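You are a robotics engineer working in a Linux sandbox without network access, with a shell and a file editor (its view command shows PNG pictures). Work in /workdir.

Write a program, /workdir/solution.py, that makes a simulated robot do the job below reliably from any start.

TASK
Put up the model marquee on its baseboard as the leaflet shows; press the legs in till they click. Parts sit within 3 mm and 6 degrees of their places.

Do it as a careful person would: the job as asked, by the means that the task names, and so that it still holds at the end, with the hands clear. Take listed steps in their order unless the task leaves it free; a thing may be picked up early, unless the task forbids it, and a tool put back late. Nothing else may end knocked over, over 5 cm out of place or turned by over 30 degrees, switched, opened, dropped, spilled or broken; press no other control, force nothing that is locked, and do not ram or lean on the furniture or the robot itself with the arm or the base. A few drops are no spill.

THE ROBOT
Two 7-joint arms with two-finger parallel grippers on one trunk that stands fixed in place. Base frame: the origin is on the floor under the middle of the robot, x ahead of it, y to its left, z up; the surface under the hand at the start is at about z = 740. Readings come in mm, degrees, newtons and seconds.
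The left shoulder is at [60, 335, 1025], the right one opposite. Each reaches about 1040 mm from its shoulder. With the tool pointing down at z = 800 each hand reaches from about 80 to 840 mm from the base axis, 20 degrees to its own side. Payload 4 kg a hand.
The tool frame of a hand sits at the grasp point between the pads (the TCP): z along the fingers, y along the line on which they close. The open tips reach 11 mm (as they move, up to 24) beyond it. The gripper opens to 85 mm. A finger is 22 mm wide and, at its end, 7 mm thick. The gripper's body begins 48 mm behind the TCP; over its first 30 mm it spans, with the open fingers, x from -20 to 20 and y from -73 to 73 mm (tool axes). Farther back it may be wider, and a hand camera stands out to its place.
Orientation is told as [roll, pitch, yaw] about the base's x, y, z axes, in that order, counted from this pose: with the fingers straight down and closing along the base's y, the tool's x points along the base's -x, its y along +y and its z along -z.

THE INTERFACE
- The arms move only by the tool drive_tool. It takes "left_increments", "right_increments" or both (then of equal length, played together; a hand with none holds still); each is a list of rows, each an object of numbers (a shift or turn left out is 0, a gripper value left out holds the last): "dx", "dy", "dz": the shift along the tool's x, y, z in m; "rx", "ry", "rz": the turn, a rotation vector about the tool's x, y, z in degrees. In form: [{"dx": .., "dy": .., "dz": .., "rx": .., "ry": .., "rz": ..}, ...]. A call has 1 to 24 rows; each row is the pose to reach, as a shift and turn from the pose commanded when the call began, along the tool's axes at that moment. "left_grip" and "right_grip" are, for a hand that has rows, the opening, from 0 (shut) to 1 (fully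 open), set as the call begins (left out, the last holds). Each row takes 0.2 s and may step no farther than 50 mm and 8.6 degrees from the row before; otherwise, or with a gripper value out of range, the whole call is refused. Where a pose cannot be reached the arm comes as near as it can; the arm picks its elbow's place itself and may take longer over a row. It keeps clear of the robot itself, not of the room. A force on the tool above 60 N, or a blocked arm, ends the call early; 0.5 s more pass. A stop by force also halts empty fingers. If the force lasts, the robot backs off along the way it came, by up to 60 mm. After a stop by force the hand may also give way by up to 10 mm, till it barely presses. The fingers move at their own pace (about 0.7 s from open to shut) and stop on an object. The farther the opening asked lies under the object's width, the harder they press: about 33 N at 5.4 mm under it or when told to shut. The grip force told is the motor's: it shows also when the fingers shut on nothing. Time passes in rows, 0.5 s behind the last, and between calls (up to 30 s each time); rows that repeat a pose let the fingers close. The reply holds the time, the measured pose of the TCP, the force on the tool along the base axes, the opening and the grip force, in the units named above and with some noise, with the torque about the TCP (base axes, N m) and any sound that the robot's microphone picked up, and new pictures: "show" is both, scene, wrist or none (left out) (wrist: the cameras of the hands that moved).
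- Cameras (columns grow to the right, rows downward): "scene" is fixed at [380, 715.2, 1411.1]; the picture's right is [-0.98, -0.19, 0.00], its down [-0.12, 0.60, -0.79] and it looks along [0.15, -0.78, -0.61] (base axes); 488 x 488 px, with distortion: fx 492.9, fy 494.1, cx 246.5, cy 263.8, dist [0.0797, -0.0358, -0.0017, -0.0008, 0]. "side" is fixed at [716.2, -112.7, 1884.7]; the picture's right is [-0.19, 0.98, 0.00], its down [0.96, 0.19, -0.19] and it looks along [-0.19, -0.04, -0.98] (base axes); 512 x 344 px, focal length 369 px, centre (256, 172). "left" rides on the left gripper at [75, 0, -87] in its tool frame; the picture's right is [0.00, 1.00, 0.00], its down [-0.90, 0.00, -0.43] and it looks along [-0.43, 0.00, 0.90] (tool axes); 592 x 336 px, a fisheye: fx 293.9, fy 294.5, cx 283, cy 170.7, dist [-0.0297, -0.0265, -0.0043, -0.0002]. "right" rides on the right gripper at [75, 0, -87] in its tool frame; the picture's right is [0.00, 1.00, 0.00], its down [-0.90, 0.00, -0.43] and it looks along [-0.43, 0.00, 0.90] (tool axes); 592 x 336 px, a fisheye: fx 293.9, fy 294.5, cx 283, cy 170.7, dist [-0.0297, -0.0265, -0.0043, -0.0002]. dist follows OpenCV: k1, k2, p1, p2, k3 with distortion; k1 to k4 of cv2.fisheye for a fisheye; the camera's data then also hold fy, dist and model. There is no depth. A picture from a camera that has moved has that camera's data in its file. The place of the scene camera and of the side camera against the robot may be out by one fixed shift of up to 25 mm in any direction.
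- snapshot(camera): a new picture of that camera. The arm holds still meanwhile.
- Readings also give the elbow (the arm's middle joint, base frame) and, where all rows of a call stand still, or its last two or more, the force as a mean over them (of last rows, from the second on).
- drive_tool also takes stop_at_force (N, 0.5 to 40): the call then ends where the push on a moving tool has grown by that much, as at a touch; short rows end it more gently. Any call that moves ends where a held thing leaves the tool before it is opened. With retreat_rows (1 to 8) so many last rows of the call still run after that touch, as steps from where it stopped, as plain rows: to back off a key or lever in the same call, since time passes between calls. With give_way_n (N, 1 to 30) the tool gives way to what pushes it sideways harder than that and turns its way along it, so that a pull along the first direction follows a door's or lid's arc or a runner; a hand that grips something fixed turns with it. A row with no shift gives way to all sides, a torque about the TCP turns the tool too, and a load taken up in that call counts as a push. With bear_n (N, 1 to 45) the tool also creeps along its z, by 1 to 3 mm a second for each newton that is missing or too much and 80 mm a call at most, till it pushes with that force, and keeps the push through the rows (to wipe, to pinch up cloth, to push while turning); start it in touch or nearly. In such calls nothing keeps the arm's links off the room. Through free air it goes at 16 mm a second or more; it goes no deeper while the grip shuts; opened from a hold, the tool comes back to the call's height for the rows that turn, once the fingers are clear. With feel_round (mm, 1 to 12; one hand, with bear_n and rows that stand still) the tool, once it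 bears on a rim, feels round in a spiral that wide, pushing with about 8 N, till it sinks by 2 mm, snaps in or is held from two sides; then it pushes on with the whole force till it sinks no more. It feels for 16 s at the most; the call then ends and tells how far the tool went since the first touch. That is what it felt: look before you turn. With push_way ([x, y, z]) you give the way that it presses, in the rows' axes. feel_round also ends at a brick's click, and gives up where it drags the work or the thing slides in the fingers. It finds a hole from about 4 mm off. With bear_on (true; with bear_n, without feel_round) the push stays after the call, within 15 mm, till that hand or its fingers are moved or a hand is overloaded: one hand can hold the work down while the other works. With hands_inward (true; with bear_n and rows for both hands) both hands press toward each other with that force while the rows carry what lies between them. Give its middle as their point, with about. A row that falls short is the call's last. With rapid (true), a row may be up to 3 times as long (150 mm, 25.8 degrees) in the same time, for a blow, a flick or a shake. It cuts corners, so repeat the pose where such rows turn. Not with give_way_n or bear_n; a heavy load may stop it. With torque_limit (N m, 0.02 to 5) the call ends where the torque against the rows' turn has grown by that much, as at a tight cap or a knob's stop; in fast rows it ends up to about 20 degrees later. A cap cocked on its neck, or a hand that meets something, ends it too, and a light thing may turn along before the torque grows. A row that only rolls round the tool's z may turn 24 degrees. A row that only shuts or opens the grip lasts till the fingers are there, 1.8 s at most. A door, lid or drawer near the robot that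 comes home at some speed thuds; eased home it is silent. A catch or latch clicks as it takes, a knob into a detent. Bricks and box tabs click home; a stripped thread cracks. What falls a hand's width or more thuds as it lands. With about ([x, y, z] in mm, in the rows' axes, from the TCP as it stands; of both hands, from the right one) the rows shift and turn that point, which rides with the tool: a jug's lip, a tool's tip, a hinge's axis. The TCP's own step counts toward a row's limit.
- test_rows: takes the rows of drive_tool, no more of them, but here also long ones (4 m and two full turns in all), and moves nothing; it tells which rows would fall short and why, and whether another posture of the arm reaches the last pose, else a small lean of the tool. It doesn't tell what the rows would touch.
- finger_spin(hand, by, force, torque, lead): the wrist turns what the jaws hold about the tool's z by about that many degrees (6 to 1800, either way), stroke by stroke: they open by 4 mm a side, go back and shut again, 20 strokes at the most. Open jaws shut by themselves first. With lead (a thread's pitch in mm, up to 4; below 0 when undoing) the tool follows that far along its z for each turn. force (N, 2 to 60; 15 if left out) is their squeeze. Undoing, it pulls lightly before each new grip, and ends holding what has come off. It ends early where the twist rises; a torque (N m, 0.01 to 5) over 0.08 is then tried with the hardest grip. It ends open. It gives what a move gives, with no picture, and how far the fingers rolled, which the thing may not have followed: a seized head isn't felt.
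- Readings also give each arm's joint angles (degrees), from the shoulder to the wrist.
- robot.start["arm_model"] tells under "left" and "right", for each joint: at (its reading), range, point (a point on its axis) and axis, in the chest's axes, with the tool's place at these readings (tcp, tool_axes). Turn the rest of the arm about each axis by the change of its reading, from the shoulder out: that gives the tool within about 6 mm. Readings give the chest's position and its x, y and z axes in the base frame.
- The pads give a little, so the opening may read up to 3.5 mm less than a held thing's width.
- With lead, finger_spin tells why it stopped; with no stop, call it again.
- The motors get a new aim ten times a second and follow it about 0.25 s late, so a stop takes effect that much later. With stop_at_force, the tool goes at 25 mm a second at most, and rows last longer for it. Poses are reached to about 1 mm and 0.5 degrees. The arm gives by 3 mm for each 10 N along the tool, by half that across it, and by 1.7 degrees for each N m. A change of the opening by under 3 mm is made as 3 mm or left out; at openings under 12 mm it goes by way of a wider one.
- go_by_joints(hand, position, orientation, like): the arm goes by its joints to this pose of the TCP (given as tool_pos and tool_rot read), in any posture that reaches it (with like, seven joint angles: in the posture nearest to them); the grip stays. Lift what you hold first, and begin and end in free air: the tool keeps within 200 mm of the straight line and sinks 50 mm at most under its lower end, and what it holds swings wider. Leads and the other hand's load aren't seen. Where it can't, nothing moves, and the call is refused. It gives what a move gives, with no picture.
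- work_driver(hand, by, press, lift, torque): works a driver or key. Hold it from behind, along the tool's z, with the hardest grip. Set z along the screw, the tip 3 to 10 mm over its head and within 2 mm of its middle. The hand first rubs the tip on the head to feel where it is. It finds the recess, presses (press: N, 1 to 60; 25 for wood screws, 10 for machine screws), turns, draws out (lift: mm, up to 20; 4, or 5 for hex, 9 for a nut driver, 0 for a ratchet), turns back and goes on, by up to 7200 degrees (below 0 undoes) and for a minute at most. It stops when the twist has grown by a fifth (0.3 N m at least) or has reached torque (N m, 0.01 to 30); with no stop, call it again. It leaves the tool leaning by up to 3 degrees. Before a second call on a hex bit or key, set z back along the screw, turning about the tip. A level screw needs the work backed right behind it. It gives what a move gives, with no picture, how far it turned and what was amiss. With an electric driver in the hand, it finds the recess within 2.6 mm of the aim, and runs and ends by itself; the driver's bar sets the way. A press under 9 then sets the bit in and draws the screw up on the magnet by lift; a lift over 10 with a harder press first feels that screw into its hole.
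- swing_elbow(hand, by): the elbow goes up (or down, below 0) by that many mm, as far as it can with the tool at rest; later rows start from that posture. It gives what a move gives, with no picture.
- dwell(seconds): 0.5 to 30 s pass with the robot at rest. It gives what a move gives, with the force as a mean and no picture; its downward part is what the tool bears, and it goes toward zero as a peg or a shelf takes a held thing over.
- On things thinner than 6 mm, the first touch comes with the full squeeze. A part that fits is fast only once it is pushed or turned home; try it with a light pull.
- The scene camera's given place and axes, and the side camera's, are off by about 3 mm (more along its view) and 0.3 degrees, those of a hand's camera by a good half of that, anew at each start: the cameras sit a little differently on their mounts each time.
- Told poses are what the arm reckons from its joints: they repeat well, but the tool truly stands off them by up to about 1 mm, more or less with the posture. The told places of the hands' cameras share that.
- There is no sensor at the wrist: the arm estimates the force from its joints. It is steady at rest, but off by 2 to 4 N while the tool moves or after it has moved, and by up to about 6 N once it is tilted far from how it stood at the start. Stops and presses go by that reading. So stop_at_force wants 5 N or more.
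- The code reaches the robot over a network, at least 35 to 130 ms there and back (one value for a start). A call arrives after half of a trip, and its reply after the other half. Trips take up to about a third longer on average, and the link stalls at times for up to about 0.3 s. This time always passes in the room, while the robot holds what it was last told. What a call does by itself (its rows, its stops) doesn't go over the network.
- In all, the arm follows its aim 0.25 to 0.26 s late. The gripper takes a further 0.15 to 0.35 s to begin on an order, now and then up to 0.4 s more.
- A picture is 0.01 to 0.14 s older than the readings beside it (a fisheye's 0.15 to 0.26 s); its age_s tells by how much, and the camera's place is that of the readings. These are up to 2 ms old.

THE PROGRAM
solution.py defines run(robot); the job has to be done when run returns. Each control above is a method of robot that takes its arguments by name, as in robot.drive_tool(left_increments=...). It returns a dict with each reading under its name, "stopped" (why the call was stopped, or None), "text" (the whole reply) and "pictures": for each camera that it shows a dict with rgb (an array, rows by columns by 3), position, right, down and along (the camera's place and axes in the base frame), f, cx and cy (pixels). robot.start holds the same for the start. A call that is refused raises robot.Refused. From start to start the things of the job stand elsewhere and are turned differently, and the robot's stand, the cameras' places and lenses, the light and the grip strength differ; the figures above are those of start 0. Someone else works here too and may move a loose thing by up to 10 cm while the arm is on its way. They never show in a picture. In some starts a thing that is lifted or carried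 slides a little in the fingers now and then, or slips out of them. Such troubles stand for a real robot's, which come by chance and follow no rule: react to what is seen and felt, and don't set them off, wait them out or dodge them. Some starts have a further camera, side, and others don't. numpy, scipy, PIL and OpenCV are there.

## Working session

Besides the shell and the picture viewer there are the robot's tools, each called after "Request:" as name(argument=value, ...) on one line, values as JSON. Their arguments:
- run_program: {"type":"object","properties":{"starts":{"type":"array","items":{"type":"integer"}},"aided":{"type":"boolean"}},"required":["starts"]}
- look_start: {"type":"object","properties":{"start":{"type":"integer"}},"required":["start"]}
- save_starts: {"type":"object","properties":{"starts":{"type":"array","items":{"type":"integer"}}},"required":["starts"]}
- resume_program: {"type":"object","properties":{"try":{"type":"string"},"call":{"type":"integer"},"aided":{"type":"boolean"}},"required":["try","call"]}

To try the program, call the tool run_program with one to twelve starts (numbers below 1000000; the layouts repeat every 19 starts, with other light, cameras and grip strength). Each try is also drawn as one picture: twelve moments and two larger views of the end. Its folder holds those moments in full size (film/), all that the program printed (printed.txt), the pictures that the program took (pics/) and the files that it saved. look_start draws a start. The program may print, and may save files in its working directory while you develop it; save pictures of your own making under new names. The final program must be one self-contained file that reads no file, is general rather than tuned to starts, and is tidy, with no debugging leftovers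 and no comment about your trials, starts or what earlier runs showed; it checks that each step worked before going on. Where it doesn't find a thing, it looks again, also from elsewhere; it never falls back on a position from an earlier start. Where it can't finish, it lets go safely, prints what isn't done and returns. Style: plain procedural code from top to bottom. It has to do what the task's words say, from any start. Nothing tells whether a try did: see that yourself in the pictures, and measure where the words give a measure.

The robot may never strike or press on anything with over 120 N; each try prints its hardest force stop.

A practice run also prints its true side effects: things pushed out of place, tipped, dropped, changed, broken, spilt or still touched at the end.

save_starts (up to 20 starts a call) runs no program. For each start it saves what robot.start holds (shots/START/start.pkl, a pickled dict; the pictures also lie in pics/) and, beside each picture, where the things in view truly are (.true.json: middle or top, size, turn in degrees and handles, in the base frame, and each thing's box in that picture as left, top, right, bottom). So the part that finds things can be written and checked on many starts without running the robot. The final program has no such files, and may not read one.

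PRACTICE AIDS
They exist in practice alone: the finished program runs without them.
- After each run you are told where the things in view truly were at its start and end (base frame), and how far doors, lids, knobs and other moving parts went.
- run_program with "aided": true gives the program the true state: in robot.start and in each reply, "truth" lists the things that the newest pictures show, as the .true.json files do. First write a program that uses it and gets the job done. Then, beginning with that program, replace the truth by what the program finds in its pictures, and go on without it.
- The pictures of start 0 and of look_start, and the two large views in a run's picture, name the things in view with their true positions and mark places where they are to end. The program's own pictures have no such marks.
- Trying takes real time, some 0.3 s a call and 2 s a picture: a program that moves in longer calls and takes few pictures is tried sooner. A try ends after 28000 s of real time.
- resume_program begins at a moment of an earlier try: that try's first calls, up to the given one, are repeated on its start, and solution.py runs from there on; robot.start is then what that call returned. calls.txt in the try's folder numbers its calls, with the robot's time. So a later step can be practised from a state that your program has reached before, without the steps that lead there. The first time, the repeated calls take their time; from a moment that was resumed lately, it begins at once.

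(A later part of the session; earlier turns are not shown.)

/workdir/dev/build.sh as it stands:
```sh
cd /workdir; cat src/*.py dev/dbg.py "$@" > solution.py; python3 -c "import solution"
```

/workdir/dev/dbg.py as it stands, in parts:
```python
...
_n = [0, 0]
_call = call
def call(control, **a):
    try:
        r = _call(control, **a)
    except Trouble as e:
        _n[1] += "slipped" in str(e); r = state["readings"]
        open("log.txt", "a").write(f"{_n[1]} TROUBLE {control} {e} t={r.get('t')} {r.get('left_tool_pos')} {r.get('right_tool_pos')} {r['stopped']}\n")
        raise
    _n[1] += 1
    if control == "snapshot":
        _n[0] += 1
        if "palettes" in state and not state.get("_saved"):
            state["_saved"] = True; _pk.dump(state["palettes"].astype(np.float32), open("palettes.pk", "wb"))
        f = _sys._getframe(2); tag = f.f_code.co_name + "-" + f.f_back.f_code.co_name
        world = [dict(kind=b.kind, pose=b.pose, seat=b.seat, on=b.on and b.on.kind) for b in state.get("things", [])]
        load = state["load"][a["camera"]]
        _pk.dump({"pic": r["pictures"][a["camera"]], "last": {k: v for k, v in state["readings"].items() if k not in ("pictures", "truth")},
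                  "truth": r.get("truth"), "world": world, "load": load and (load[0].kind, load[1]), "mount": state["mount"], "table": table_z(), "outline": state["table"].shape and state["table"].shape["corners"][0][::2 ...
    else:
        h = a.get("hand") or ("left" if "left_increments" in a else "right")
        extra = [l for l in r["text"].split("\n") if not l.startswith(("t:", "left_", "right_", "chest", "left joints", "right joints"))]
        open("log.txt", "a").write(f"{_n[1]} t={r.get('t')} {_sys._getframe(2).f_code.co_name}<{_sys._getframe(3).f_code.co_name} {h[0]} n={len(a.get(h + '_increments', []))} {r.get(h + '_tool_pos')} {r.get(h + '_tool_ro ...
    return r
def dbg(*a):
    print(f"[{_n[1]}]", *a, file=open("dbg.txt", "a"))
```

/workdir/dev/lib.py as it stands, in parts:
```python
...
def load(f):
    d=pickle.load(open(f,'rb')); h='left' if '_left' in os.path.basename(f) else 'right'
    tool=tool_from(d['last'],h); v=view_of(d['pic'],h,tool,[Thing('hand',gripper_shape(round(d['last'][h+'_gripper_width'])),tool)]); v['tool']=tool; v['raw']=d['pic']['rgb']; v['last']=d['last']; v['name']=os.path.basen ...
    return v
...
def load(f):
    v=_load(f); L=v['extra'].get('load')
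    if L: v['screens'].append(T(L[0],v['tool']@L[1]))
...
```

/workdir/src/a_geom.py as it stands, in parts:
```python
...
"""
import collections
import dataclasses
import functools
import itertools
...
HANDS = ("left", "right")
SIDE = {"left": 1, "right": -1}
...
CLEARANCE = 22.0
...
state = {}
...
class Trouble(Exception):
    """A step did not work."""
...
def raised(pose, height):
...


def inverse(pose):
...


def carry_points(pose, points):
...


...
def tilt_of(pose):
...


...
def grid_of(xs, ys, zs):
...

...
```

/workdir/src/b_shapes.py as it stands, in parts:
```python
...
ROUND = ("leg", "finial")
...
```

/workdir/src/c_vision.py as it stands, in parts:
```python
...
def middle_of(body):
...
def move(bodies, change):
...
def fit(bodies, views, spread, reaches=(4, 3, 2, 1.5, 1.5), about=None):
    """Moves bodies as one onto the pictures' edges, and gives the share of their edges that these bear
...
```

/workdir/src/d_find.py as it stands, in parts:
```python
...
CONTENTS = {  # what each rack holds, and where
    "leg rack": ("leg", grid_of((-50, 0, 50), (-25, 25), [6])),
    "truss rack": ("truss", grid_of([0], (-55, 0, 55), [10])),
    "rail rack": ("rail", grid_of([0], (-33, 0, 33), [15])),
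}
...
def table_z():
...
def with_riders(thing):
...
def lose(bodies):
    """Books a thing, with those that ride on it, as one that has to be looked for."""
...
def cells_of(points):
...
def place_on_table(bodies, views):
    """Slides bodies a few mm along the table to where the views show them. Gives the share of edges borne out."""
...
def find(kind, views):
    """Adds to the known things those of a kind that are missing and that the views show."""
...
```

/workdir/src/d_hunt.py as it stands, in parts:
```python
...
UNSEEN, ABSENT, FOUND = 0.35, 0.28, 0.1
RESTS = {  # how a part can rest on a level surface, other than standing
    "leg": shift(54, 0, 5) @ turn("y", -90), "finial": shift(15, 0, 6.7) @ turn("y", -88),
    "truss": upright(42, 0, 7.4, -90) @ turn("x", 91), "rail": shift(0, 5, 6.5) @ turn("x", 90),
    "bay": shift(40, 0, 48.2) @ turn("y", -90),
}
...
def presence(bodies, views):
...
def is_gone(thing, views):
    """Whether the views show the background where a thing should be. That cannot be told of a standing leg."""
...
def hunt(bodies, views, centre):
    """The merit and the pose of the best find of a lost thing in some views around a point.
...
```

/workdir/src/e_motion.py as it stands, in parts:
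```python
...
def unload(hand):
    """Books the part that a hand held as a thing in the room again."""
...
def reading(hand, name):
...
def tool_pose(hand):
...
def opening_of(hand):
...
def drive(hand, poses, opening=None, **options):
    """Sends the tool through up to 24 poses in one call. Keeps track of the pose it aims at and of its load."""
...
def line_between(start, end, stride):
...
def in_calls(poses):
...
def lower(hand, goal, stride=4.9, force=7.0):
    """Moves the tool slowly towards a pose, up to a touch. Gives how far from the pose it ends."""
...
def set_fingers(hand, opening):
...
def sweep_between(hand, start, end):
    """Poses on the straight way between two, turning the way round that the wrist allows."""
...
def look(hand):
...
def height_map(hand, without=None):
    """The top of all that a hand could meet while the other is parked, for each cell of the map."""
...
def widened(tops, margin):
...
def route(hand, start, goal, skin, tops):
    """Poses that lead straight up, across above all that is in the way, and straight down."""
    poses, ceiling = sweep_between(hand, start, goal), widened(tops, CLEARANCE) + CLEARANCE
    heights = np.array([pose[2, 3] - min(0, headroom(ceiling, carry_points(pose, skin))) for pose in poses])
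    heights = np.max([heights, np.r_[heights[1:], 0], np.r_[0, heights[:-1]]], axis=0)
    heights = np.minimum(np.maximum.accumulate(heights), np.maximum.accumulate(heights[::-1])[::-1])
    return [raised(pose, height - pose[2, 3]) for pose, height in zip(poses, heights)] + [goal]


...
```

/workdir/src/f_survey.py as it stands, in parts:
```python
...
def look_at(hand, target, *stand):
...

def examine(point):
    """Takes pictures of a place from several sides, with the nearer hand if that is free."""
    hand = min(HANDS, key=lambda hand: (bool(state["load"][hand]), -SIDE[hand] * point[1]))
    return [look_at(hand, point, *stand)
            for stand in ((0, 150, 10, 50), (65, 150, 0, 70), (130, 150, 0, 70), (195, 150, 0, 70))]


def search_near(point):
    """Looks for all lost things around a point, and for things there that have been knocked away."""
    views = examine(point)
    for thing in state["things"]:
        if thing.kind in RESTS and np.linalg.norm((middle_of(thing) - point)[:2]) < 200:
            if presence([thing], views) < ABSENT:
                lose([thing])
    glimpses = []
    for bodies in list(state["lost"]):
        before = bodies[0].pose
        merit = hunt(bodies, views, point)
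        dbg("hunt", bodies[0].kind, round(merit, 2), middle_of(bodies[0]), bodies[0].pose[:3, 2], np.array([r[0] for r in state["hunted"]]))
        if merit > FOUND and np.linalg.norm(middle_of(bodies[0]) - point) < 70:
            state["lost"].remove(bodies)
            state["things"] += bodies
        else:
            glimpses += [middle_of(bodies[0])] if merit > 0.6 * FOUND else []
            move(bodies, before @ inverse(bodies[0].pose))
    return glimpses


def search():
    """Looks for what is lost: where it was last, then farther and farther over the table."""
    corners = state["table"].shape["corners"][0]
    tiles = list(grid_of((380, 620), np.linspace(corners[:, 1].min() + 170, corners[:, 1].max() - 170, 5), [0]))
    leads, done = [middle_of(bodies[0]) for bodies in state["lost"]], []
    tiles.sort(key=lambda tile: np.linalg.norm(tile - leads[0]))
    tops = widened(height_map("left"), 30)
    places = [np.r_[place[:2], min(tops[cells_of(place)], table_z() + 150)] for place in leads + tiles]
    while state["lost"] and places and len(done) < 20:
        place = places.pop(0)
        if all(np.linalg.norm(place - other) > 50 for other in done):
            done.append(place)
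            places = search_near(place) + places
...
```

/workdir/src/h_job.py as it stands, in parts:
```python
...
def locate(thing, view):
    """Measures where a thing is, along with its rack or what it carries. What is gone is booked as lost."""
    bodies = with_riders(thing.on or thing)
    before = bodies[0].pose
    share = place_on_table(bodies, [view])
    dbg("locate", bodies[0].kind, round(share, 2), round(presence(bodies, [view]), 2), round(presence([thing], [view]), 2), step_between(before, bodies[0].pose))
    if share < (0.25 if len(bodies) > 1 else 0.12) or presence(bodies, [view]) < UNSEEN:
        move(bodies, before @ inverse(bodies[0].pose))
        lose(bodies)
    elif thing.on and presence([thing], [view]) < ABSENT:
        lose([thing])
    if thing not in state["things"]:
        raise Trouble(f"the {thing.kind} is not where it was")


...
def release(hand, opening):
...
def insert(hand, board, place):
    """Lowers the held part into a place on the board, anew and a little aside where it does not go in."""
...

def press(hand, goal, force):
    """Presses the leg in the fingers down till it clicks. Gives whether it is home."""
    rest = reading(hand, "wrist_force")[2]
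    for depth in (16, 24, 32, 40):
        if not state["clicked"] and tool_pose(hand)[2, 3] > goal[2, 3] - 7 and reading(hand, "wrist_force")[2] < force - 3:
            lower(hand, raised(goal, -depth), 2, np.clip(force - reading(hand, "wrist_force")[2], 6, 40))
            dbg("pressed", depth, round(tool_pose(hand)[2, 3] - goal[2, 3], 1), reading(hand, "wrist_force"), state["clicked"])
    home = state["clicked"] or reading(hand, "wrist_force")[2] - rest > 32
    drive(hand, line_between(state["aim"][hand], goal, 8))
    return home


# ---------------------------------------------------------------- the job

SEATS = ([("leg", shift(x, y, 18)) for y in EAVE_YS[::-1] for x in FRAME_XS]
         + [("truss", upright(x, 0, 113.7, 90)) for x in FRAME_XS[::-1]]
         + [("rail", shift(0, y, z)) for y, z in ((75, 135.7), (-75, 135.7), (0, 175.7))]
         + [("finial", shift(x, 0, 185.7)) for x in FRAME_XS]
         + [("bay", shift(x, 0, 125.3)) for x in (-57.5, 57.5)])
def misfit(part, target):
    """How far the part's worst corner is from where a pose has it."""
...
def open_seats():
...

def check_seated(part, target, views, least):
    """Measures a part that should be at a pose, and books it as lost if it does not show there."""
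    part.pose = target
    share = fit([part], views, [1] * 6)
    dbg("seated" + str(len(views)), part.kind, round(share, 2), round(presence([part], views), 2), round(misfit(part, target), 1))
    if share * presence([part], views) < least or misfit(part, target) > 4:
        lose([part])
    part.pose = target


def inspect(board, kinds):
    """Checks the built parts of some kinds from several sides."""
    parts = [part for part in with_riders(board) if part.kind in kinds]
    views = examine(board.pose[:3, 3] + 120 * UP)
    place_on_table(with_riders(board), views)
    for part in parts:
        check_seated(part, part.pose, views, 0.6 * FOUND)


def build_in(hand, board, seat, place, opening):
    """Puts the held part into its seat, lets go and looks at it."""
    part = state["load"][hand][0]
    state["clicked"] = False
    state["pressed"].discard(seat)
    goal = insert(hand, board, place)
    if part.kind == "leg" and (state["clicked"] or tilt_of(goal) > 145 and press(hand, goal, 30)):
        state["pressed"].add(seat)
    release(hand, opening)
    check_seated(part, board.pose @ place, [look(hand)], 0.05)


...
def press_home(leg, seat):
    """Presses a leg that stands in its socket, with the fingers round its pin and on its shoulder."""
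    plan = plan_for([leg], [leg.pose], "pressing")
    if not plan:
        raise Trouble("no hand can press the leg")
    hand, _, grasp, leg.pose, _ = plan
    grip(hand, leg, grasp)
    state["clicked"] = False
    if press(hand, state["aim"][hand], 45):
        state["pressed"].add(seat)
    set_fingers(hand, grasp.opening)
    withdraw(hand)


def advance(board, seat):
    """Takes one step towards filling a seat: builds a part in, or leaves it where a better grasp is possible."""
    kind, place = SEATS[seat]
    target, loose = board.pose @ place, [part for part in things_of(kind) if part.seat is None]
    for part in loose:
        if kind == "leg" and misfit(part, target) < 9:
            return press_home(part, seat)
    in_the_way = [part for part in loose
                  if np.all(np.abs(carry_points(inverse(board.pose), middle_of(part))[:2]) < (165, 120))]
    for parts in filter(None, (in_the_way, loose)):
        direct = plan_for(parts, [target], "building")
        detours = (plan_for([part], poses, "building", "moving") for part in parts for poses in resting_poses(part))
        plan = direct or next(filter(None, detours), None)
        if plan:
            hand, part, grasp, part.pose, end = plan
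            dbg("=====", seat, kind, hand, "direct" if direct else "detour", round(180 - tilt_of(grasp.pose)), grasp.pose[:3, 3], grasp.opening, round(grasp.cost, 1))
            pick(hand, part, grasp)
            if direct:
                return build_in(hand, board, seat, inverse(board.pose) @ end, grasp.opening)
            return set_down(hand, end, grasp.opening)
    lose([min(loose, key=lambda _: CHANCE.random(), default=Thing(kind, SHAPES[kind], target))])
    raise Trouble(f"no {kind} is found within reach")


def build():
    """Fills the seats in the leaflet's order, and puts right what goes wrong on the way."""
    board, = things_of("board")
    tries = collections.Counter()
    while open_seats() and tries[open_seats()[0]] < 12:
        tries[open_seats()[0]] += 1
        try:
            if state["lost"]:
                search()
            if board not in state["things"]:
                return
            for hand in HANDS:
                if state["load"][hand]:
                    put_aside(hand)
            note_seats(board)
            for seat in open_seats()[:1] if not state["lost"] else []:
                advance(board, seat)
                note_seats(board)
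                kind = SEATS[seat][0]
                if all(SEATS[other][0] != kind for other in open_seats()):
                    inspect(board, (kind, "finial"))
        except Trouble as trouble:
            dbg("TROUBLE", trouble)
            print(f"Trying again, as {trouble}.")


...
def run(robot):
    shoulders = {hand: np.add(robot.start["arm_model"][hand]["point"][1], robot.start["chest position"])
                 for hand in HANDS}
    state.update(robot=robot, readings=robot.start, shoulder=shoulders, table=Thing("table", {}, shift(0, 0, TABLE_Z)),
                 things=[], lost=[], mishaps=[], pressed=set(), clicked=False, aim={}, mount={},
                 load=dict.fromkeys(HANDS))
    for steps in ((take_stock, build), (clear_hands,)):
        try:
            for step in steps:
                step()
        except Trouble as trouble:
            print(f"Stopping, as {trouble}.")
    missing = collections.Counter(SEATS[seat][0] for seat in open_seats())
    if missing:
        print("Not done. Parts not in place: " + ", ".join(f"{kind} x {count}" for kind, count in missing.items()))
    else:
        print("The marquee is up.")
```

```bash
cd /workdir && python3 - <<'E'
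p='src/f_survey.py'; s=open(p).read()
a=s.index('def examine')
s=s[:a]+'''def examine(point):
    """Takes pictures of a place from those sides that can be reached, with the nearer hand if that is free."""
    hand, views = min(HANDS, key=lambda hand: (bool(state["load"][hand]), -SIDE[hand] * point[1])), []
    for stand in ((0, 150, 10, 50), (65, 150, 0, 70), (130, 150, 0, 70), (195, 150, 0, 70)):
        with contextlib.suppress(Trouble):
            views.append(look_at(hand, point, *stand))
    if not views:
        raise Trouble("no hand can look at the place")
    return views


def level_distance(first, second):
    return np.linalg.norm((first - second)[:2])


def lies_over(part, base, margin=0.0):
    place = carry_points(inverse(base.pose), middle_of(part))
    return np.all(np.abs(place[:2]) < base.shape["skin"][:, :2].max(axis=0) + margin)


def review(point, views):
    """Brings the known things around a point up to date, and books those that are gone as lost."""
    near = [thing for thing in state["things"] if level_distance(middle_of(thing), point) < 250]
    for thing in near:
        before = thing.pose
        if thing.on is None and place_on_table(with_riders(thing), views) < 0.3:
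            move(with_riders(thing), before @ inverse(thing.pose))
    for thing in near:
        if thing in state["things"] and thing.kind != "leaflet" and is_gone(thing, views):
            dbg("gone", thing.kind, presence([thing], views))
            lose(with_riders(thing))


def regain(bodies, pose):
    """Books lost things as found at a pose. A part rides on the rack or board under it."""
    move(bodies, pose @ inverse(bodies[0].pose))
    for base in state["things"] if bodies[0].kind in RESTS else []:
        if base.kind in ("board", *CONTENTS) and lies_over(bodies[0], base):
            bodies[0].on = base
    state["lost"].remove(bodies)
    state["things"] += bodies


def places_to_search():
    """Where the lost things were last, then places all over the table, the nearest first."""
    ys, tops = state["table"].shape["corners"][0][:, 1], widened(height_map("left"), 30)
    leads = [middle_of(bodies[0]) for bodies in state["lost"]]
    tiles = sorted(grid_of((400, 640), np.linspace(ys.min() + 170, ys.max() - 170, 5), [0]),
                   key=lambda tile: level_distance(tile, leads[0]))
    return [np.r_[place[:2], min(tops[cells_of(place)], table_z() + 130)] for place in leads + tiles]


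def search():
    """Looks for what is lost, place by place. A glimpse of it is followed up from nearby."""
    done, glimpses, best = [], [], {}
    while state["lost"] and len(done) < 20:
        places = [place for place in glimpses + places_to_search()
                  if all(np.linalg.norm(place - other) > 70 for other in done)]
        if not places:
            break
        done.append(places[0])
        views = examine(places[0])
        review(places[0], views)
        for bodies in list(state["lost"]):
            merit, pose = hunt(bodies, views, places[0])
            middle = carry_points(pose, bodies[0].shape["middle"])
            dbg("hunt", bodies[0].kind, round(merit, 2), middle, pose[:3, 2], places[0])
            best[bodies[0]] = max(best.get(bodies[0], (0, pose)), (merit, pose), key=lambda find: find[0])
            if merit > FOUND and np.linalg.norm(middle - places[0]) < 90:
                regain(bodies, pose)
            elif merit > 0.7 * FOUND:
                glimpses.insert(0, middle)
    for bodies in list(state["lost"]):
        state["vain searches"] += 1
        merit, pose = best.get(bodies[0], (0, None))
        if merit > 0.4 * FOUND:
            regain(bodies, pose)
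    state["lost"].clear()


'''
open(p,'w').write(s)
p='src/a_geom.py'; s=open(p).read()
s=s.replace("import collections\n","import collections\nimport contextlib\n")
open(p,'w').write(s)

p='src/e_motion.py'; s=open(p).read()
s=s.replace('''    """Poses that lead straight up, across above all that is in the way, and straight down."""
    poses, ceiling = sweep_between(hand, start, goal), widened(tops, CLEARANCE) + CLEARANCE
''','''    """Poses that lead straight up, across above all that is or may have been put in the way, and straight down."""
    poses, ceiling = sweep_between(hand, start, goal), np.maximum(widened(tops, CLEARANCE), table_z() + 70) + CLEARANCE
''')
open(p,'w').write(s)

p='src/h_job.py'; s=open(p).read()
s=s.replace('''    if share < (0.25 if len(bodies) > 1 else 0.12) or presence(bodies, [view]) < UNSEEN:
        move(bodies, before @ inverse(bodies[0].pose))
        lose(bodies)
    elif thing.on and presence([thing], [view]) < ABSENT:
''','''    if share < (0.1 if bodies[0].kind in ROUND else 0.25) or is_gone(bodies[0], [view]):
        move(bodies, before @ inverse(bodies[0].pose))
        lose(bodies)
    elif is_gone(thing, [view]):
''')
a=s.index('def press('); b=s.index('# ---------------------------------------------------------------- the job')
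s=s[:a]+'''def press(hand, goal, force):
    """Presses the leg in the fingers down till it clicks, and eases off. Gives whether it is home."""
    push = 0
    for depth in (18, 25, 32, 40):
        if not state["clicked"] and tool_pose(hand)[2, 3] > goal[2, 3] - 7 and push < force - 6:
            lower(hand, raised(goal, -depth), 2, force - max(push, 0))
            push = reading(hand, "wrist_force")[2]
            dbg("pressed", depth, round(tool_pose(hand)[2, 3] - goal[2, 3], 1), reading(hand, "wrist_force"), state["clicked"])
    drive(hand, line_between(state["aim"][hand], raised(goal, tool_pose(hand)[2, 3] - goal[2, 3]), 8))
    return state["clicked"] or push > 32


'''+s[b:]
s=s.replace('press(hand, state["aim"][hand], 45)','press(hand, state["aim"][hand], 40)')
s=s.replace('''    if part.kind == "leg" and (state["clicked"] or tilt_of(goal) > 145 and press(hand, goal, 30)):
        state["pressed"].add(seat)
    release(hand, opening)
    check_seated(part, board.pose @ place, [look(hand)], 0.05)
''','''    if part.kind == "leg" and tilt_of(goal) > 145:
        press(hand, goal, 30)
    if state["clicked"]:
        state["pressed"].add(seat)
    release(hand, opening)
    part.pose, part.on = board.pose @ place, board
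    if part.kind != "leg":
        check_seated(part, [look(hand)])
''')
a=s.index('def check_seated'); b=s.index('def inspect')
s=s[:a]+'''def check_seated(part, views):
    """Measures a part that should be in its seat, and books it as lost if it does not show there."""
    target = part.pose
    share = fit([part], views, [1] * 6)
    dbg("seated" + str(len(views)), part.kind, round(share, 2), round(presence([part], views), 2), round(misfit(part, target), 1))
    if share < (0.1 if part.kind in ROUND else 0.25) or is_gone(part, views) or misfit(part, target) > 4:
        lose([part])
    part.pose = target


'''+s[b:]
s=s.replace("check_seated(part, part.pose, views, 0.6 * FOUND)","check_seated(part, views)")
s=s.replace('''    in_the_way = [part for part in loose
                  if np.all(np.abs(carry_points(inverse(board.pose), middle_of(part))[:2]) < (165, 120))]
''','''    in_the_way = [part for part in loose if lies_over(part, board, 5)]
''')
s=s.replace('''    lose([min(loose''','''    state["vain searches"] += bool(loose)
    lose([min(loose''')
s=s.replace("tries[open_seats()[0]] < 12:",'tries[open_seats()[0]] < 12 and state["vain searches"] < 3:')
s=s.replace('if all(SEATS[other][0] != kind','if kind != "leg" and all(SEATS[other][0] != kind')
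s=s.replace('''                 load=dict.fromkeys(HANDS))
''','''                 load=dict.fromkeys(HANDS), dead_ends=0)
''').replace('"vain searches"','"dead_ends"')
open(p,'w').write(s)
p='src/f_survey.py'; s=open(p).read(); open(p,'w').write(s.replace('"vain searches"','"dead_ends"'))

p='dev/dbg.py'; s=open(p).read()
s=s.replace('''def call(control, **a):
    try:''','''_t0 = _time.time(); _LIMIT = [1800]
def print(*a, **k):
    import builtins
    if str(a[0]).startswith("Trying"): return
    builtins.print(*a, **k)
def call(control, **a):
    if _time.time() - _t0 > _LIMIT[0] or state["dead_ends"] > 1: raise SystemExit("dev guard")
    try:''').replace('''_n[1] += "slipped" in str(e); ''','')
s=s.replace('f"[{_n[1]}]", *a','f"[{_n[1]}]", *a, *([round(_time.time() - _t0)] if a[0] == "=====" else [])')
open(p,'w').write(s)
E
cat > dev/drop.py <<'E'

# ---- dev: let go of parts on the way, to exercise the recovery
_follow = follow; _drops = {}
def follow(hand, waypoints, stride=42, opening=None):
    if "rng" not in _drops:
        _drops["rng"] = r = np.random.default_rng(int(_time.time() * 1000))
        _drops["seats"] = {int(r.choice(g)) for g in DROP_GROUPS}
    if state["load"][hand] and _sys._getframe(2).f_code.co_name == "insert" and open_seats()[0] in _drops["seats"]:
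        _drops["seats"].remove(open_seats()[0])
        corners = [state["aim"][hand]] + list(waypoints)
        poses = [pose for pair in zip(corners, corners[1:]) for pose in line_between(*pair, stride)]
        k = int(_drops["rng"].integers(0, len(poses))); poses += poses[-1:] * 2
        for part in in_calls(poses[:k]) if k else []: drive(hand, part)
        w = opening_of(hand); load = state["load"][hand]; state["load"][hand] = None
        drive(hand, poses[k:k + 2], w + 14); set_fingers(hand, 0)
        state["load"][hand] = load; lose([unload(hand)])
        raise Trouble(f"DEV DROP {load[0].kind} at {k}/{len(poses) - 2}")
    return _follow(hand, waypoints, stride, opening)
DROP_GROUPS = [range(0, 6), range(6, 9), range(9, 12), range(12, 15), range(15, 17)]
_LIMIT[0] = 2400
E
bash dev/build.sh
```

```text
(no output)
```

Request:
run_program(starts=[19,21,27,11,22,23,24,25], aided=true)

```text
start 19: the program ran to its end; ended at 820 s after 366 calls; force stops 0; side effects: none; picture: runs/010_start19/film.png
truly, at the start (base frame, mm): model baseboard middle [654.0, -25.0, 757.0], turned -90.0 degrees; roof truss middle [717.0, 297.0, 792.0], turned -68.0 degrees; roof truss middle [737.0, 246.0, 792.0], turned -68.0 degrees; roof truss middle [758.0, 195.0, 792.0], turned -68.0 degrees; roof rail middle [430.0, -66.0, 760.0], turned -95.0 degrees; roof rail middle [463.0, -69.0, 760.0], turned -95.0 degrees; roof rail middle [496.0, -72.0, 760.0], turned -95.0 degrees; ball finial middle [381.0, -26.0, 755.0], turned 26.0 degrees; ball finial middle [451.0, -424.0, 755.0], turned -66.0 degrees; ball finial middle [531.0, -281.0, 755.0], turned 31.0 degrees; striped roof bay middle [655.0, -269.0, 780.0], turned -104.0 degrees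; striped roof bay middle [741.0, -488.0, 780.0], turned -168.0 degrees; marquee leg middle [486.0, 228.0, 800.0], turned -94.0 degrees; marquee leg middle [483.0, 178.0, 800.0], turned -94.0 degrees; marquee leg middle [479.0, 129.0, 800.0], turned -94.0 degrees; marquee leg middle [437.0, 232.0, 800.0], turned -94.0 degrees
truly, at the end (base frame, mm): model baseboard middle [654.0, -25.0, 757.0], turned -90.0 degrees; roof truss middle [654.0, -140.0, 895.0], turned -90.0 degrees; roof truss middle [654.0, -25.0, 895.0], turned -90.0 degrees; roof truss middle [655.0, 90.0, 895.0], turned -90.0 degrees; roof rail middle [655.0, -25.0, 920.0], turned -90.0 degrees; roof rail middle [580.0, -25.0, 880.0], turned -90.0 degrees; roof rail middle [730.0, -25.0, 880.0], turned -90.0 degrees; ball finial middle [655.0, 90.0, 940.0], turned 89.0 degrees; ball finial middle [655.0, -25.0, 940.0], turned -111.0 degrees; ball finial middle [655.0, -140.0, 940.0], turned -58.0 degrees; striped roof bay middle [655.0, -83.0, 905.0], turned -90.0 degrees; striped roof bay middle [656.0, 32.0, 905.0], turned -90.0 degrees; marquee leg middle [579.0, -140.0, 812.0], turned -65.0 degrees; marquee leg middle [579.0, 90.0, 812.0], turned -112.0 degrees; marquee leg middle [729.0, -25.0, 812.0], turned -30.0 degrees; marquee leg middle [579.0, -25.0, 812.0], turned -93.0 degrees
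The marquee is up.

start 21: the program ran to its end; ended at 629 s after 303 calls; force stops 0; side effects: none; picture: runs/010_start21/film.png
truly, at the start (base frame, mm): model baseboard middle [522.0, -40.0, 757.0], turned -94.0 degrees; roof truss middle [509.0, 321.0, 792.0], turned -86.0 degrees; roof truss middle [513.0, 266.0, 792.0], turned -86.0 degrees; roof truss middle [516.0, 211.0, 792.0], turned -86.0 degrees; roof rail middle [282.0, -56.0, 760.0], turned -83.0 degrees; roof rail middle [315.0, -52.0, 760.0], turned -83.0 degrees; roof rail middle [348.0, -48.0, 760.0], turned -83.0 degrees; ball finial middle [342.0, -316.0, 755.0], turned -161.0 degrees; ball finial middle [289.0, -254.0, 755.0], turned 59.0 degrees; ball finial middle [320.0, -497.0, 755.0], turned -73.0 degrees; striped roof bay middle [482.0, -291.0, 780.0], turned -103.0 degrees; striped roof bay middle [487.0, -499.0, 780.0], turned 26.0 degrees; marquee leg middle [313.0, 241.0, 800.0], turned -67.0 degrees; marquee leg middle [332.0, 195.0, 800.0], turned -67.0 degrees; marquee leg middle [352.0, 149.0, 800.0], turned -67.0 degrees; marquee leg middle [267.0, 222.0, 800.0], turned -67.0 degrees
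truly, at the end (base frame, mm): model baseboard middle [522.0, -40.0, 757.0], turned -94.0 degrees; roof truss middle [531.0, 74.0, 895.0], turned -94.0 degrees; roof truss middle [522.0, -40.0, 895.0], turned -94.0 degrees; roof truss middle [514.0, -155.0, 895.0], turned -94.0 degrees; roof rail middle [522.0, -40.0, 920.0], turned -94.0 degrees; roof rail middle [447.0, -34.0, 880.0], turned -94.0 degrees; roof rail middle [597.0, -46.0, 880.0], turned -94.0 degrees; ball finial middle [522.0, -40.0, 940.0], turned 121.0 degrees; ball finial middle [514.0, -155.0, 940.0], turned 131.0 degrees; ball finial middle [531.0, 75.0, 940.0], turned -59.0 degrees; striped roof bay middle [526.0, 17.0, 905.0], turned -94.0 degrees; striped roof bay middle [518.0, -97.0, 905.0], turned 85.0 degrees; marquee leg middle [456.0, 80.0, 812.0], turned -78.0 degrees; marquee leg middle [589.0, -160.0, 812.0], turned -108.0 degrees; marquee leg middle [597.0, -45.0, 812.0], turned -49.0 degrees; marquee leg middle [439.0, -149.0, 812.0], turned -93.0 degrees
The marquee is up.

start 27: the program ran to its end; ended at 857 s after 393 calls; force stops 0; side effects: none; picture: runs/010_start27/film.png
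truly, at the start (base frame, mm): model baseboard middle [684.0, -47.0, 757.0], turned -79.0 degrees; roof truss middle [639.0, 317.0, 792.0], turned -81.0 degrees; roof truss middle [647.0, 263.0, 792.0], turned -81.0 degrees; roof truss middle [656.0, 209.0, 792.0], turned -81.0 degrees; roof rail middle [456.0, -15.0, 760.0], turned -89.0 degrees; roof rail middle [489.0, -15.0, 760.0], turned -89.0 degrees; roof rail middle [522.0, -14.0, 760.0], turned -89.0 degrees; ball finial middle [815.0, -250.0, 755.0], turned 180.0 degrees; ball finial middle [423.0, -215.0, 755.0], turned -94.0 degrees; ball finial middle [650.0, -414.0, 755.0], turned 60.0 degrees; striped roof bay middle [635.0, -285.0, 780.0], turned -90.0 degrees; striped roof bay middle [534.0, -499.0, 780.0], turned 7.0 degrees; marquee leg middle [483.0, 288.0, 800.0], turned -101.0 degrees; marquee leg middle [474.0, 239.0, 800.0], turned -101.0 degrees; marquee leg middle [465.0, 190.0, 800.0], turned -101.0 degrees; marquee leg middle [434.0, 298.0, 800.0], turned -101.0 degrees
truly, at the end (base frame, mm): model baseboard middle [684.0, -47.0, 757.0], turned -79.0 degrees; roof truss middle [661.0, 66.0, 895.0], turned -78.0 degrees; roof truss middle [684.0, -46.0, 895.0], turned -79.0 degrees; roof truss middle [707.0, -159.0, 895.0], turned -79.0 degrees; roof rail middle [757.0, -32.0, 880.0], turned -78.0 degrees; roof rail middle [611.0, -61.0, 880.0], turned -78.0 degrees; roof rail middle [684.0, -47.0, 920.0], turned 102.0 degrees; ball finial middle [708.0, -159.0, 940.0], turned -150.0 degrees; ball finial middle [661.0, 66.0, 940.0], turned -1.0 degrees; ball finial middle [684.0, -47.0, 940.0], turned 142.0 degrees; striped roof bay middle [672.0, 9.0, 905.0], turned -78.0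 degrees; striped roof bay middle [696.0, -103.0, 905.0], turned -79.0 degrees; marquee leg middle [634.0, -174.0, 812.0], turned -91.0 degrees; marquee leg middle [611.0, -61.0, 812.0], turned -95.0 degrees; marquee leg middle [758.0, -32.0, 812.0], turned -173.0 degrees; marquee leg middle [588.0, 51.0, 812.0], turned -108.0 degrees
The marquee is up.

start 11: the program ran to its end; ended at 700 s after 314 calls; force stops 0; side effects: none; picture: runs/010_start11/film.png
truly, at the start (base frame, mm): model baseboard middle [525.0, -50.0, 757.0], turned -89.0 degrees; roof truss middle [570.0, 283.0, 792.0], turned -112.0 degrees; roof truss middle [549.0, 232.0, 792.0], turned -112.0 degrees; roof truss middle [529.0, 181.0, 792.0], turned -112.0 degrees; roof rail middle [262.0, -64.0, 760.0], turned -93.0 degrees; roof rail middle [295.0, -65.0, 760.0], turned -93.0 degrees; roof rail middle [328.0, -67.0, 760.0], turned -93.0 degrees; ball finial middle [338.0, -269.0, 755.0], turned 3.0 degrees; ball finial middle [380.0, -52.0, 755.0], turned 127.0 degrees; ball finial middle [297.0, -272.0, 755.0], turned -15.0 degrees; striped roof bay middle [465.0, -300.0, 780.0], turned 76.0 degrees; striped roof bay middle [458.0, -549.0, 780.0], turned 143.0 degrees; marquee leg middle [328.0, 232.0, 800.0], turned -93.0 degrees; marquee leg middle [326.0, 182.0, 800.0], turned -93.0 degrees; marquee leg middle [324.0, 132.0, 800.0], turned -93.0 degrees; marquee leg middle [279.0, 234.0, 800.0], turned -93.0 degrees
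truly, at the end (base frame, mm): model baseboard middle [525.0, -50.0, 757.0], turned -89.0 degrees; roof truss middle [525.0, -50.0, 895.0], turned 91.0 degrees; roof truss middle [524.0, 65.0, 895.0], turned 91.0 degrees; roof truss middle [527.0, -165.0, 895.0], turned -89.0 degrees; roof rail middle [451.0, -51.0, 880.0], turned -89.0 degrees; roof rail middle [526.0, -50.0, 920.0], turned 91.0 degrees; roof rail middle [601.0, -49.0, 880.0], turned -89.0 degrees; ball finial middle [526.0, -50.0, 940.0], turned 18.0 degrees; ball finial middle [527.0, -165.0, 940.0], turned 144.0 degrees; striped roof bay middle [525.0, 8.0, 905.0], turned 91.0 degrees; striped roof bay middle [527.0, -108.0, 905.0], turned 91.0 degrees; marquee leg middle [452.0, -166.0, 812.0], turned -119.0 degrees; marquee leg middle [600.0, -49.0, 812.0], turned -78.0 degrees; marquee leg middle [599.0, 66.0, 812.0], turned -59.0 degrees; marquee leg middle [450.0, -51.0, 812.0], turned -122.0 degrees; marquee leg middle [602.0, -164.0, 812.0], turned -153.0 degrees
The marquee is up.

start 22: the program ran to its end; ended at 690 s after 309 calls; force stops 0; side effects: none; picture: runs/010_start22/film.png
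truly, at the start (base frame, mm): model baseboard middle [599.0, -23.0, 757.0], turned -94.0 degrees; roof truss middle [694.0, 316.0, 792.0], turned -83.0 degrees; roof truss middle [701.0, 261.0, 792.0], turned -83.0 degrees; roof truss middle [707.0, 206.0, 792.0], turned -83.0 degrees; roof rail middle [385.0, -5.0, 760.0], turned -88.0 degrees; roof rail middle [418.0, -4.0, 760.0], turned -88.0 degrees; roof rail middle [451.0, -3.0, 760.0], turned -88.0 degrees; ball finial middle [401.0, -269.0, 755.0], turned -110.0 degrees; ball finial middle [396.0, -198.0, 755.0], turned -15.0 degrees; ball finial middle [363.0, -306.0, 755.0], turned -101.0 degrees; striped roof bay middle [737.0, -297.0, 780.0], turned 4.0 degrees; striped roof bay middle [530.0, -411.0, 780.0], turned -88.0 degrees; marquee leg middle [434.0, 300.0, 800.0], turned -73.0 degrees; marquee leg middle [449.0, 252.0, 800.0], turned -73.0 degrees; marquee leg middle [463.0, 205.0, 800.0], turned -73.0 degrees; marquee leg middle [386.0, 285.0, 800.0], turned -73.0 degrees
truly, at the end (base frame, mm): model baseboard middle [600.0, -23.0, 757.0], turned -94.0 degrees; roof truss middle [609.0, 92.0, 895.0], turned 85.0 degrees; roof truss middle [600.0, -23.0, 895.0], turned -94.0 degrees; roof truss middle [591.0, -138.0, 895.0], turned -94.0 degrees; roof rail middle [675.0, -29.0, 880.0], turned -95.0 degrees; roof rail middle [525.0, -17.0, 880.0], turned -94.0 degrees; roof rail middle [600.0, -23.0, 920.0], turned 86.0 degrees; ball finial middle [600.0, -23.0, 940.0], turned -68.0 degrees; ball finial middle [609.0, 91.0, 940.0], turned 38.0 degrees; ball finial middle [591.0, -137.0, 940.0], turned -139.0 degrees; striped roof bay middle [596.0, -80.0, 905.0], turned 86.0 degrees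; striped roof bay middle [605.0, 35.0, 905.0], turned -94.0 degrees; marquee leg middle [516.0, -132.0, 812.0], turned -93.0 degrees; marquee leg middle [525.0, -17.0, 812.0], turned -34.0 degrees; marquee leg middle [534.0, 98.0, 812.0], turned -64.0 degrees; marquee leg middle [683.0, 86.0, 812.0], turned -48.0 degrees
The marquee is up.

start 23: the program ran to its end; ended at 731 s after 330 calls; force stops 0; side effects: none; picture: runs/010_start23/film.png
truly, at the start (base frame, mm): model baseboard middle [680.0, -145.0, 757.0], turned -92.0 degrees; roof truss middle [695.0, 219.0, 792.0], turned -105.0 degrees; roof truss middle [681.0, 166.0, 792.0], turned -105.0 degrees; roof truss middle [667.0, 113.0, 792.0], turned -105.0 degrees; roof rail middle [438.0, -159.0, 760.0], turned -103.0 degrees; roof rail middle [470.0, -167.0, 760.0], turned -103.0 degrees; roof rail middle [502.0, -174.0, 760.0], turned -103.0 degrees; ball finial middle [711.0, -429.0, 755.0], turned 28.0 degrees; ball finial middle [409.0, -381.0, 755.0], turned -148.0 degrees; ball finial middle [475.0, -326.0, 755.0], turned -169.0 degrees; striped roof bay middle [590.0, -381.0, 780.0], turned -95.0 degrees; striped roof bay middle [567.0, -551.0, 780.0], turned -162.0 degrees; marquee leg middle [519.0, 139.0, 800.0], turned -93.0 degrees; marquee leg middle [516.0, 89.0, 800.0], turned -93.0 degrees; marquee leg middle [514.0, 39.0, 800.0], turned -93.0 degrees; marquee leg middle [469.0, 141.0, 800.0], turned -93.0 degrees
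truly, at the end (base frame, mm): model baseboard middle [680.0, -145.0, 757.0], turned -92.0 degrees; roof truss middle [685.0, -30.0, 895.0], turned -92.0 degrees; roof truss middle [680.0, -145.0, 895.0], turned -92.0 degrees; roof truss middle [676.0, -260.0, 895.0], turned -92.0 degrees; roof rail middle [681.0, -145.0, 920.0], turned 88.0 degrees; roof rail middle [606.0, -142.0, 880.0], turned -92.0 degrees; roof rail middle [756.0, -148.0, 880.0], turned -92.0 degrees; ball finial middle [681.0, -145.0, 940.0], turned 58.0 degrees; ball finial middle [685.0, -30.0, 940.0], turned 178.0 degrees; ball finial middle [676.0, -259.0, 940.0], turned 161.0 degrees; striped roof bay middle [683.0, -87.0, 905.0], turned -92.0 degrees; striped roof bay middle [679.0, -203.0, 905.0], turned -92.0 degrees; marquee leg middle [755.0, -148.0, 812.0], turned -138.0 degrees; marquee leg middle [760.0, -33.0, 812.0], turned -170.0 degrees; marquee leg middle [610.0, -27.0, 812.0], turned -105.0 degrees; marquee leg middle [751.0, -263.0, 812.0], turned 179.0 degrees
The marquee is up.

start 24: the program ran to its end; ended at 708 s after 331 calls; force stops 0; side effects: none; picture: runs/010_start24/film.png
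truly, at the start (base frame, mm): model baseboard middle [558.0, 5.0, 757.0], turned -91.0 degrees; roof truss middle [594.0, 344.0, 792.0], turned -105.0 degrees; roof truss middle [580.0, 291.0, 792.0], turned -105.0 degrees; roof truss middle [566.0, 238.0, 792.0], turned -105.0 degrees; roof rail middle [331.0, 15.0, 760.0], turned -99.0 degrees; roof rail middle [364.0, 10.0, 760.0], turned -99.0 degrees; roof rail middle [397.0, 5.0, 760.0], turned -99.0 degrees; ball finial middle [705.0, -243.0, 755.0], turned 58.0 degrees; ball finial middle [426.0, -336.0, 755.0], turned 133.0 degrees; ball finial middle [508.0, -470.0, 755.0], turned 4.0 degrees; striped roof bay middle [535.0, -226.0, 780.0], turned 87.0 degrees; striped roof bay middle [597.0, -386.0, 780.0], turned 83.0 degrees; marquee leg middle [373.0, 350.0, 800.0], turned -98.0 degrees; marquee leg middle [366.0, 300.0, 800.0], turned -98.0 degrees; marquee leg middle [359.0, 251.0, 800.0], turned -98.0 degrees; marquee leg middle [323.0, 357.0, 800.0], turned -98.0 degrees
truly, at the end (base frame, mm): model baseboard middle [559.0, 5.0, 757.0], turned -91.0 degrees; roof truss middle [556.0, -110.0, 895.0], turned 89.0 degrees; roof truss middle [558.0, 5.0, 895.0], turned 89.0 degrees; roof truss middle [562.0, 120.0, 895.0], turned 89.0 degrees; roof rail middle [633.0, 4.0, 880.0], turned 89.0 degrees; roof rail middle [559.0, 5.0, 920.0], turned -92.0 degrees; roof rail middle [483.0, 6.0, 880.0], turned -91.0 degrees; ball finial middle [556.0, -110.0, 940.0], turned 87.0 degrees; ball finial middle [562.0, 120.0, 940.0], turned 119.0 degrees; ball finial middle [558.0, 5.0, 940.0], turned 46.0 degrees; striped roof bay middle [559.0, 62.0, 905.0], turned 88.0 degrees; striped roof bay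 middle [557.0, -52.0, 905.0], turned 89.0 degrees; marquee leg middle [636.0, 118.0, 812.0], turned -92.0 degrees; marquee leg middle [484.0, 7.0, 812.0], turned -104.0 degrees; marquee leg middle [634.0, 3.0, 812.0], turned -91.0 degrees; marquee leg middle [481.0, -108.0, 812.0], turned -76.0 degrees
The marquee is up.

start 25: the program ran to its end; ended at 633 s after 308 calls; force stops 0; side effects: none; picture: runs/010_start25/film.png
truly, at the start (base frame, mm): model baseboard middle [563.0, -83.0, 757.0], turned -86.0 degrees; roof truss middle [545.0, 256.0, 792.0], turned -72.0 degrees; roof truss middle [562.0, 203.0, 792.0], turned -72.0 degrees; roof truss middle [579.0, 151.0, 792.0], turned -72.0 degrees; roof rail middle [309.0, -57.0, 760.0], turned -86.0 degrees; roof rail middle [342.0, -55.0, 760.0], turned -86.0 degrees; roof rail middle [375.0, -53.0, 760.0], turned -86.0 degrees; ball finial middle [317.0, -257.0, 755.0], turned 44.0 degrees; ball finial middle [396.0, -401.0, 755.0], turned 33.0 degrees; ball finial middle [395.0, -236.0, 755.0], turned 75.0 degrees; striped roof bay middle [506.0, -323.0, 780.0], turned -90.0 degrees; striped roof bay middle [447.0, -556.0, 780.0], turned 177.0 degrees; marquee leg middle [391.0, 240.0, 800.0], turned -84.0 degrees; marquee leg middle [396.0, 191.0, 800.0], turned -84.0 degrees; marquee leg middle [400.0, 141.0, 800.0], turned -84.0 degrees; marquee leg middle [341.0, 236.0, 800.0], turned -84.0 degrees
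truly, at the end (base frame, mm): model baseboard middle [563.0, -83.0, 757.0], turned -86.0 degrees; roof truss middle [554.0, 31.0, 895.0], turned -85.0 degrees; roof truss middle [563.0, -83.0, 895.0], turned -86.0 degrees; roof truss middle [572.0, -197.0, 895.0], turned -86.0 degrees; roof rail middle [564.0, -83.0, 920.0], turned -85.0 degrees; roof rail middle [489.0, -89.0, 880.0], turned -85.0 degrees; roof rail middle [639.0, -77.0, 880.0], turned -85.0 degrees; ball finial middle [573.0, -197.0, 940.0], turned 23.0 degrees; ball finial middle [555.0, 32.0, 940.0], turned 35.0 degrees; ball finial middle [564.0, -83.0, 940.0], turned 38.0 degrees; striped roof bay middle [559.0, -26.0, 905.0], turned -85.0 degrees; striped roof bay middle [569.0, -140.0, 905.0], turned -85.0 degrees; marquee leg middle [497.0, -203.0, 812.0], turned -110.0 degrees; marquee leg middle [488.0, -89.0, 812.0], turned -99.0 degrees; marquee leg middle [479.0, 26.0, 812.0], turned -84.0 degrees; marquee leg middle [647.0, -192.0, 812.0], turned -130.0 degrees
The marquee is up.
```

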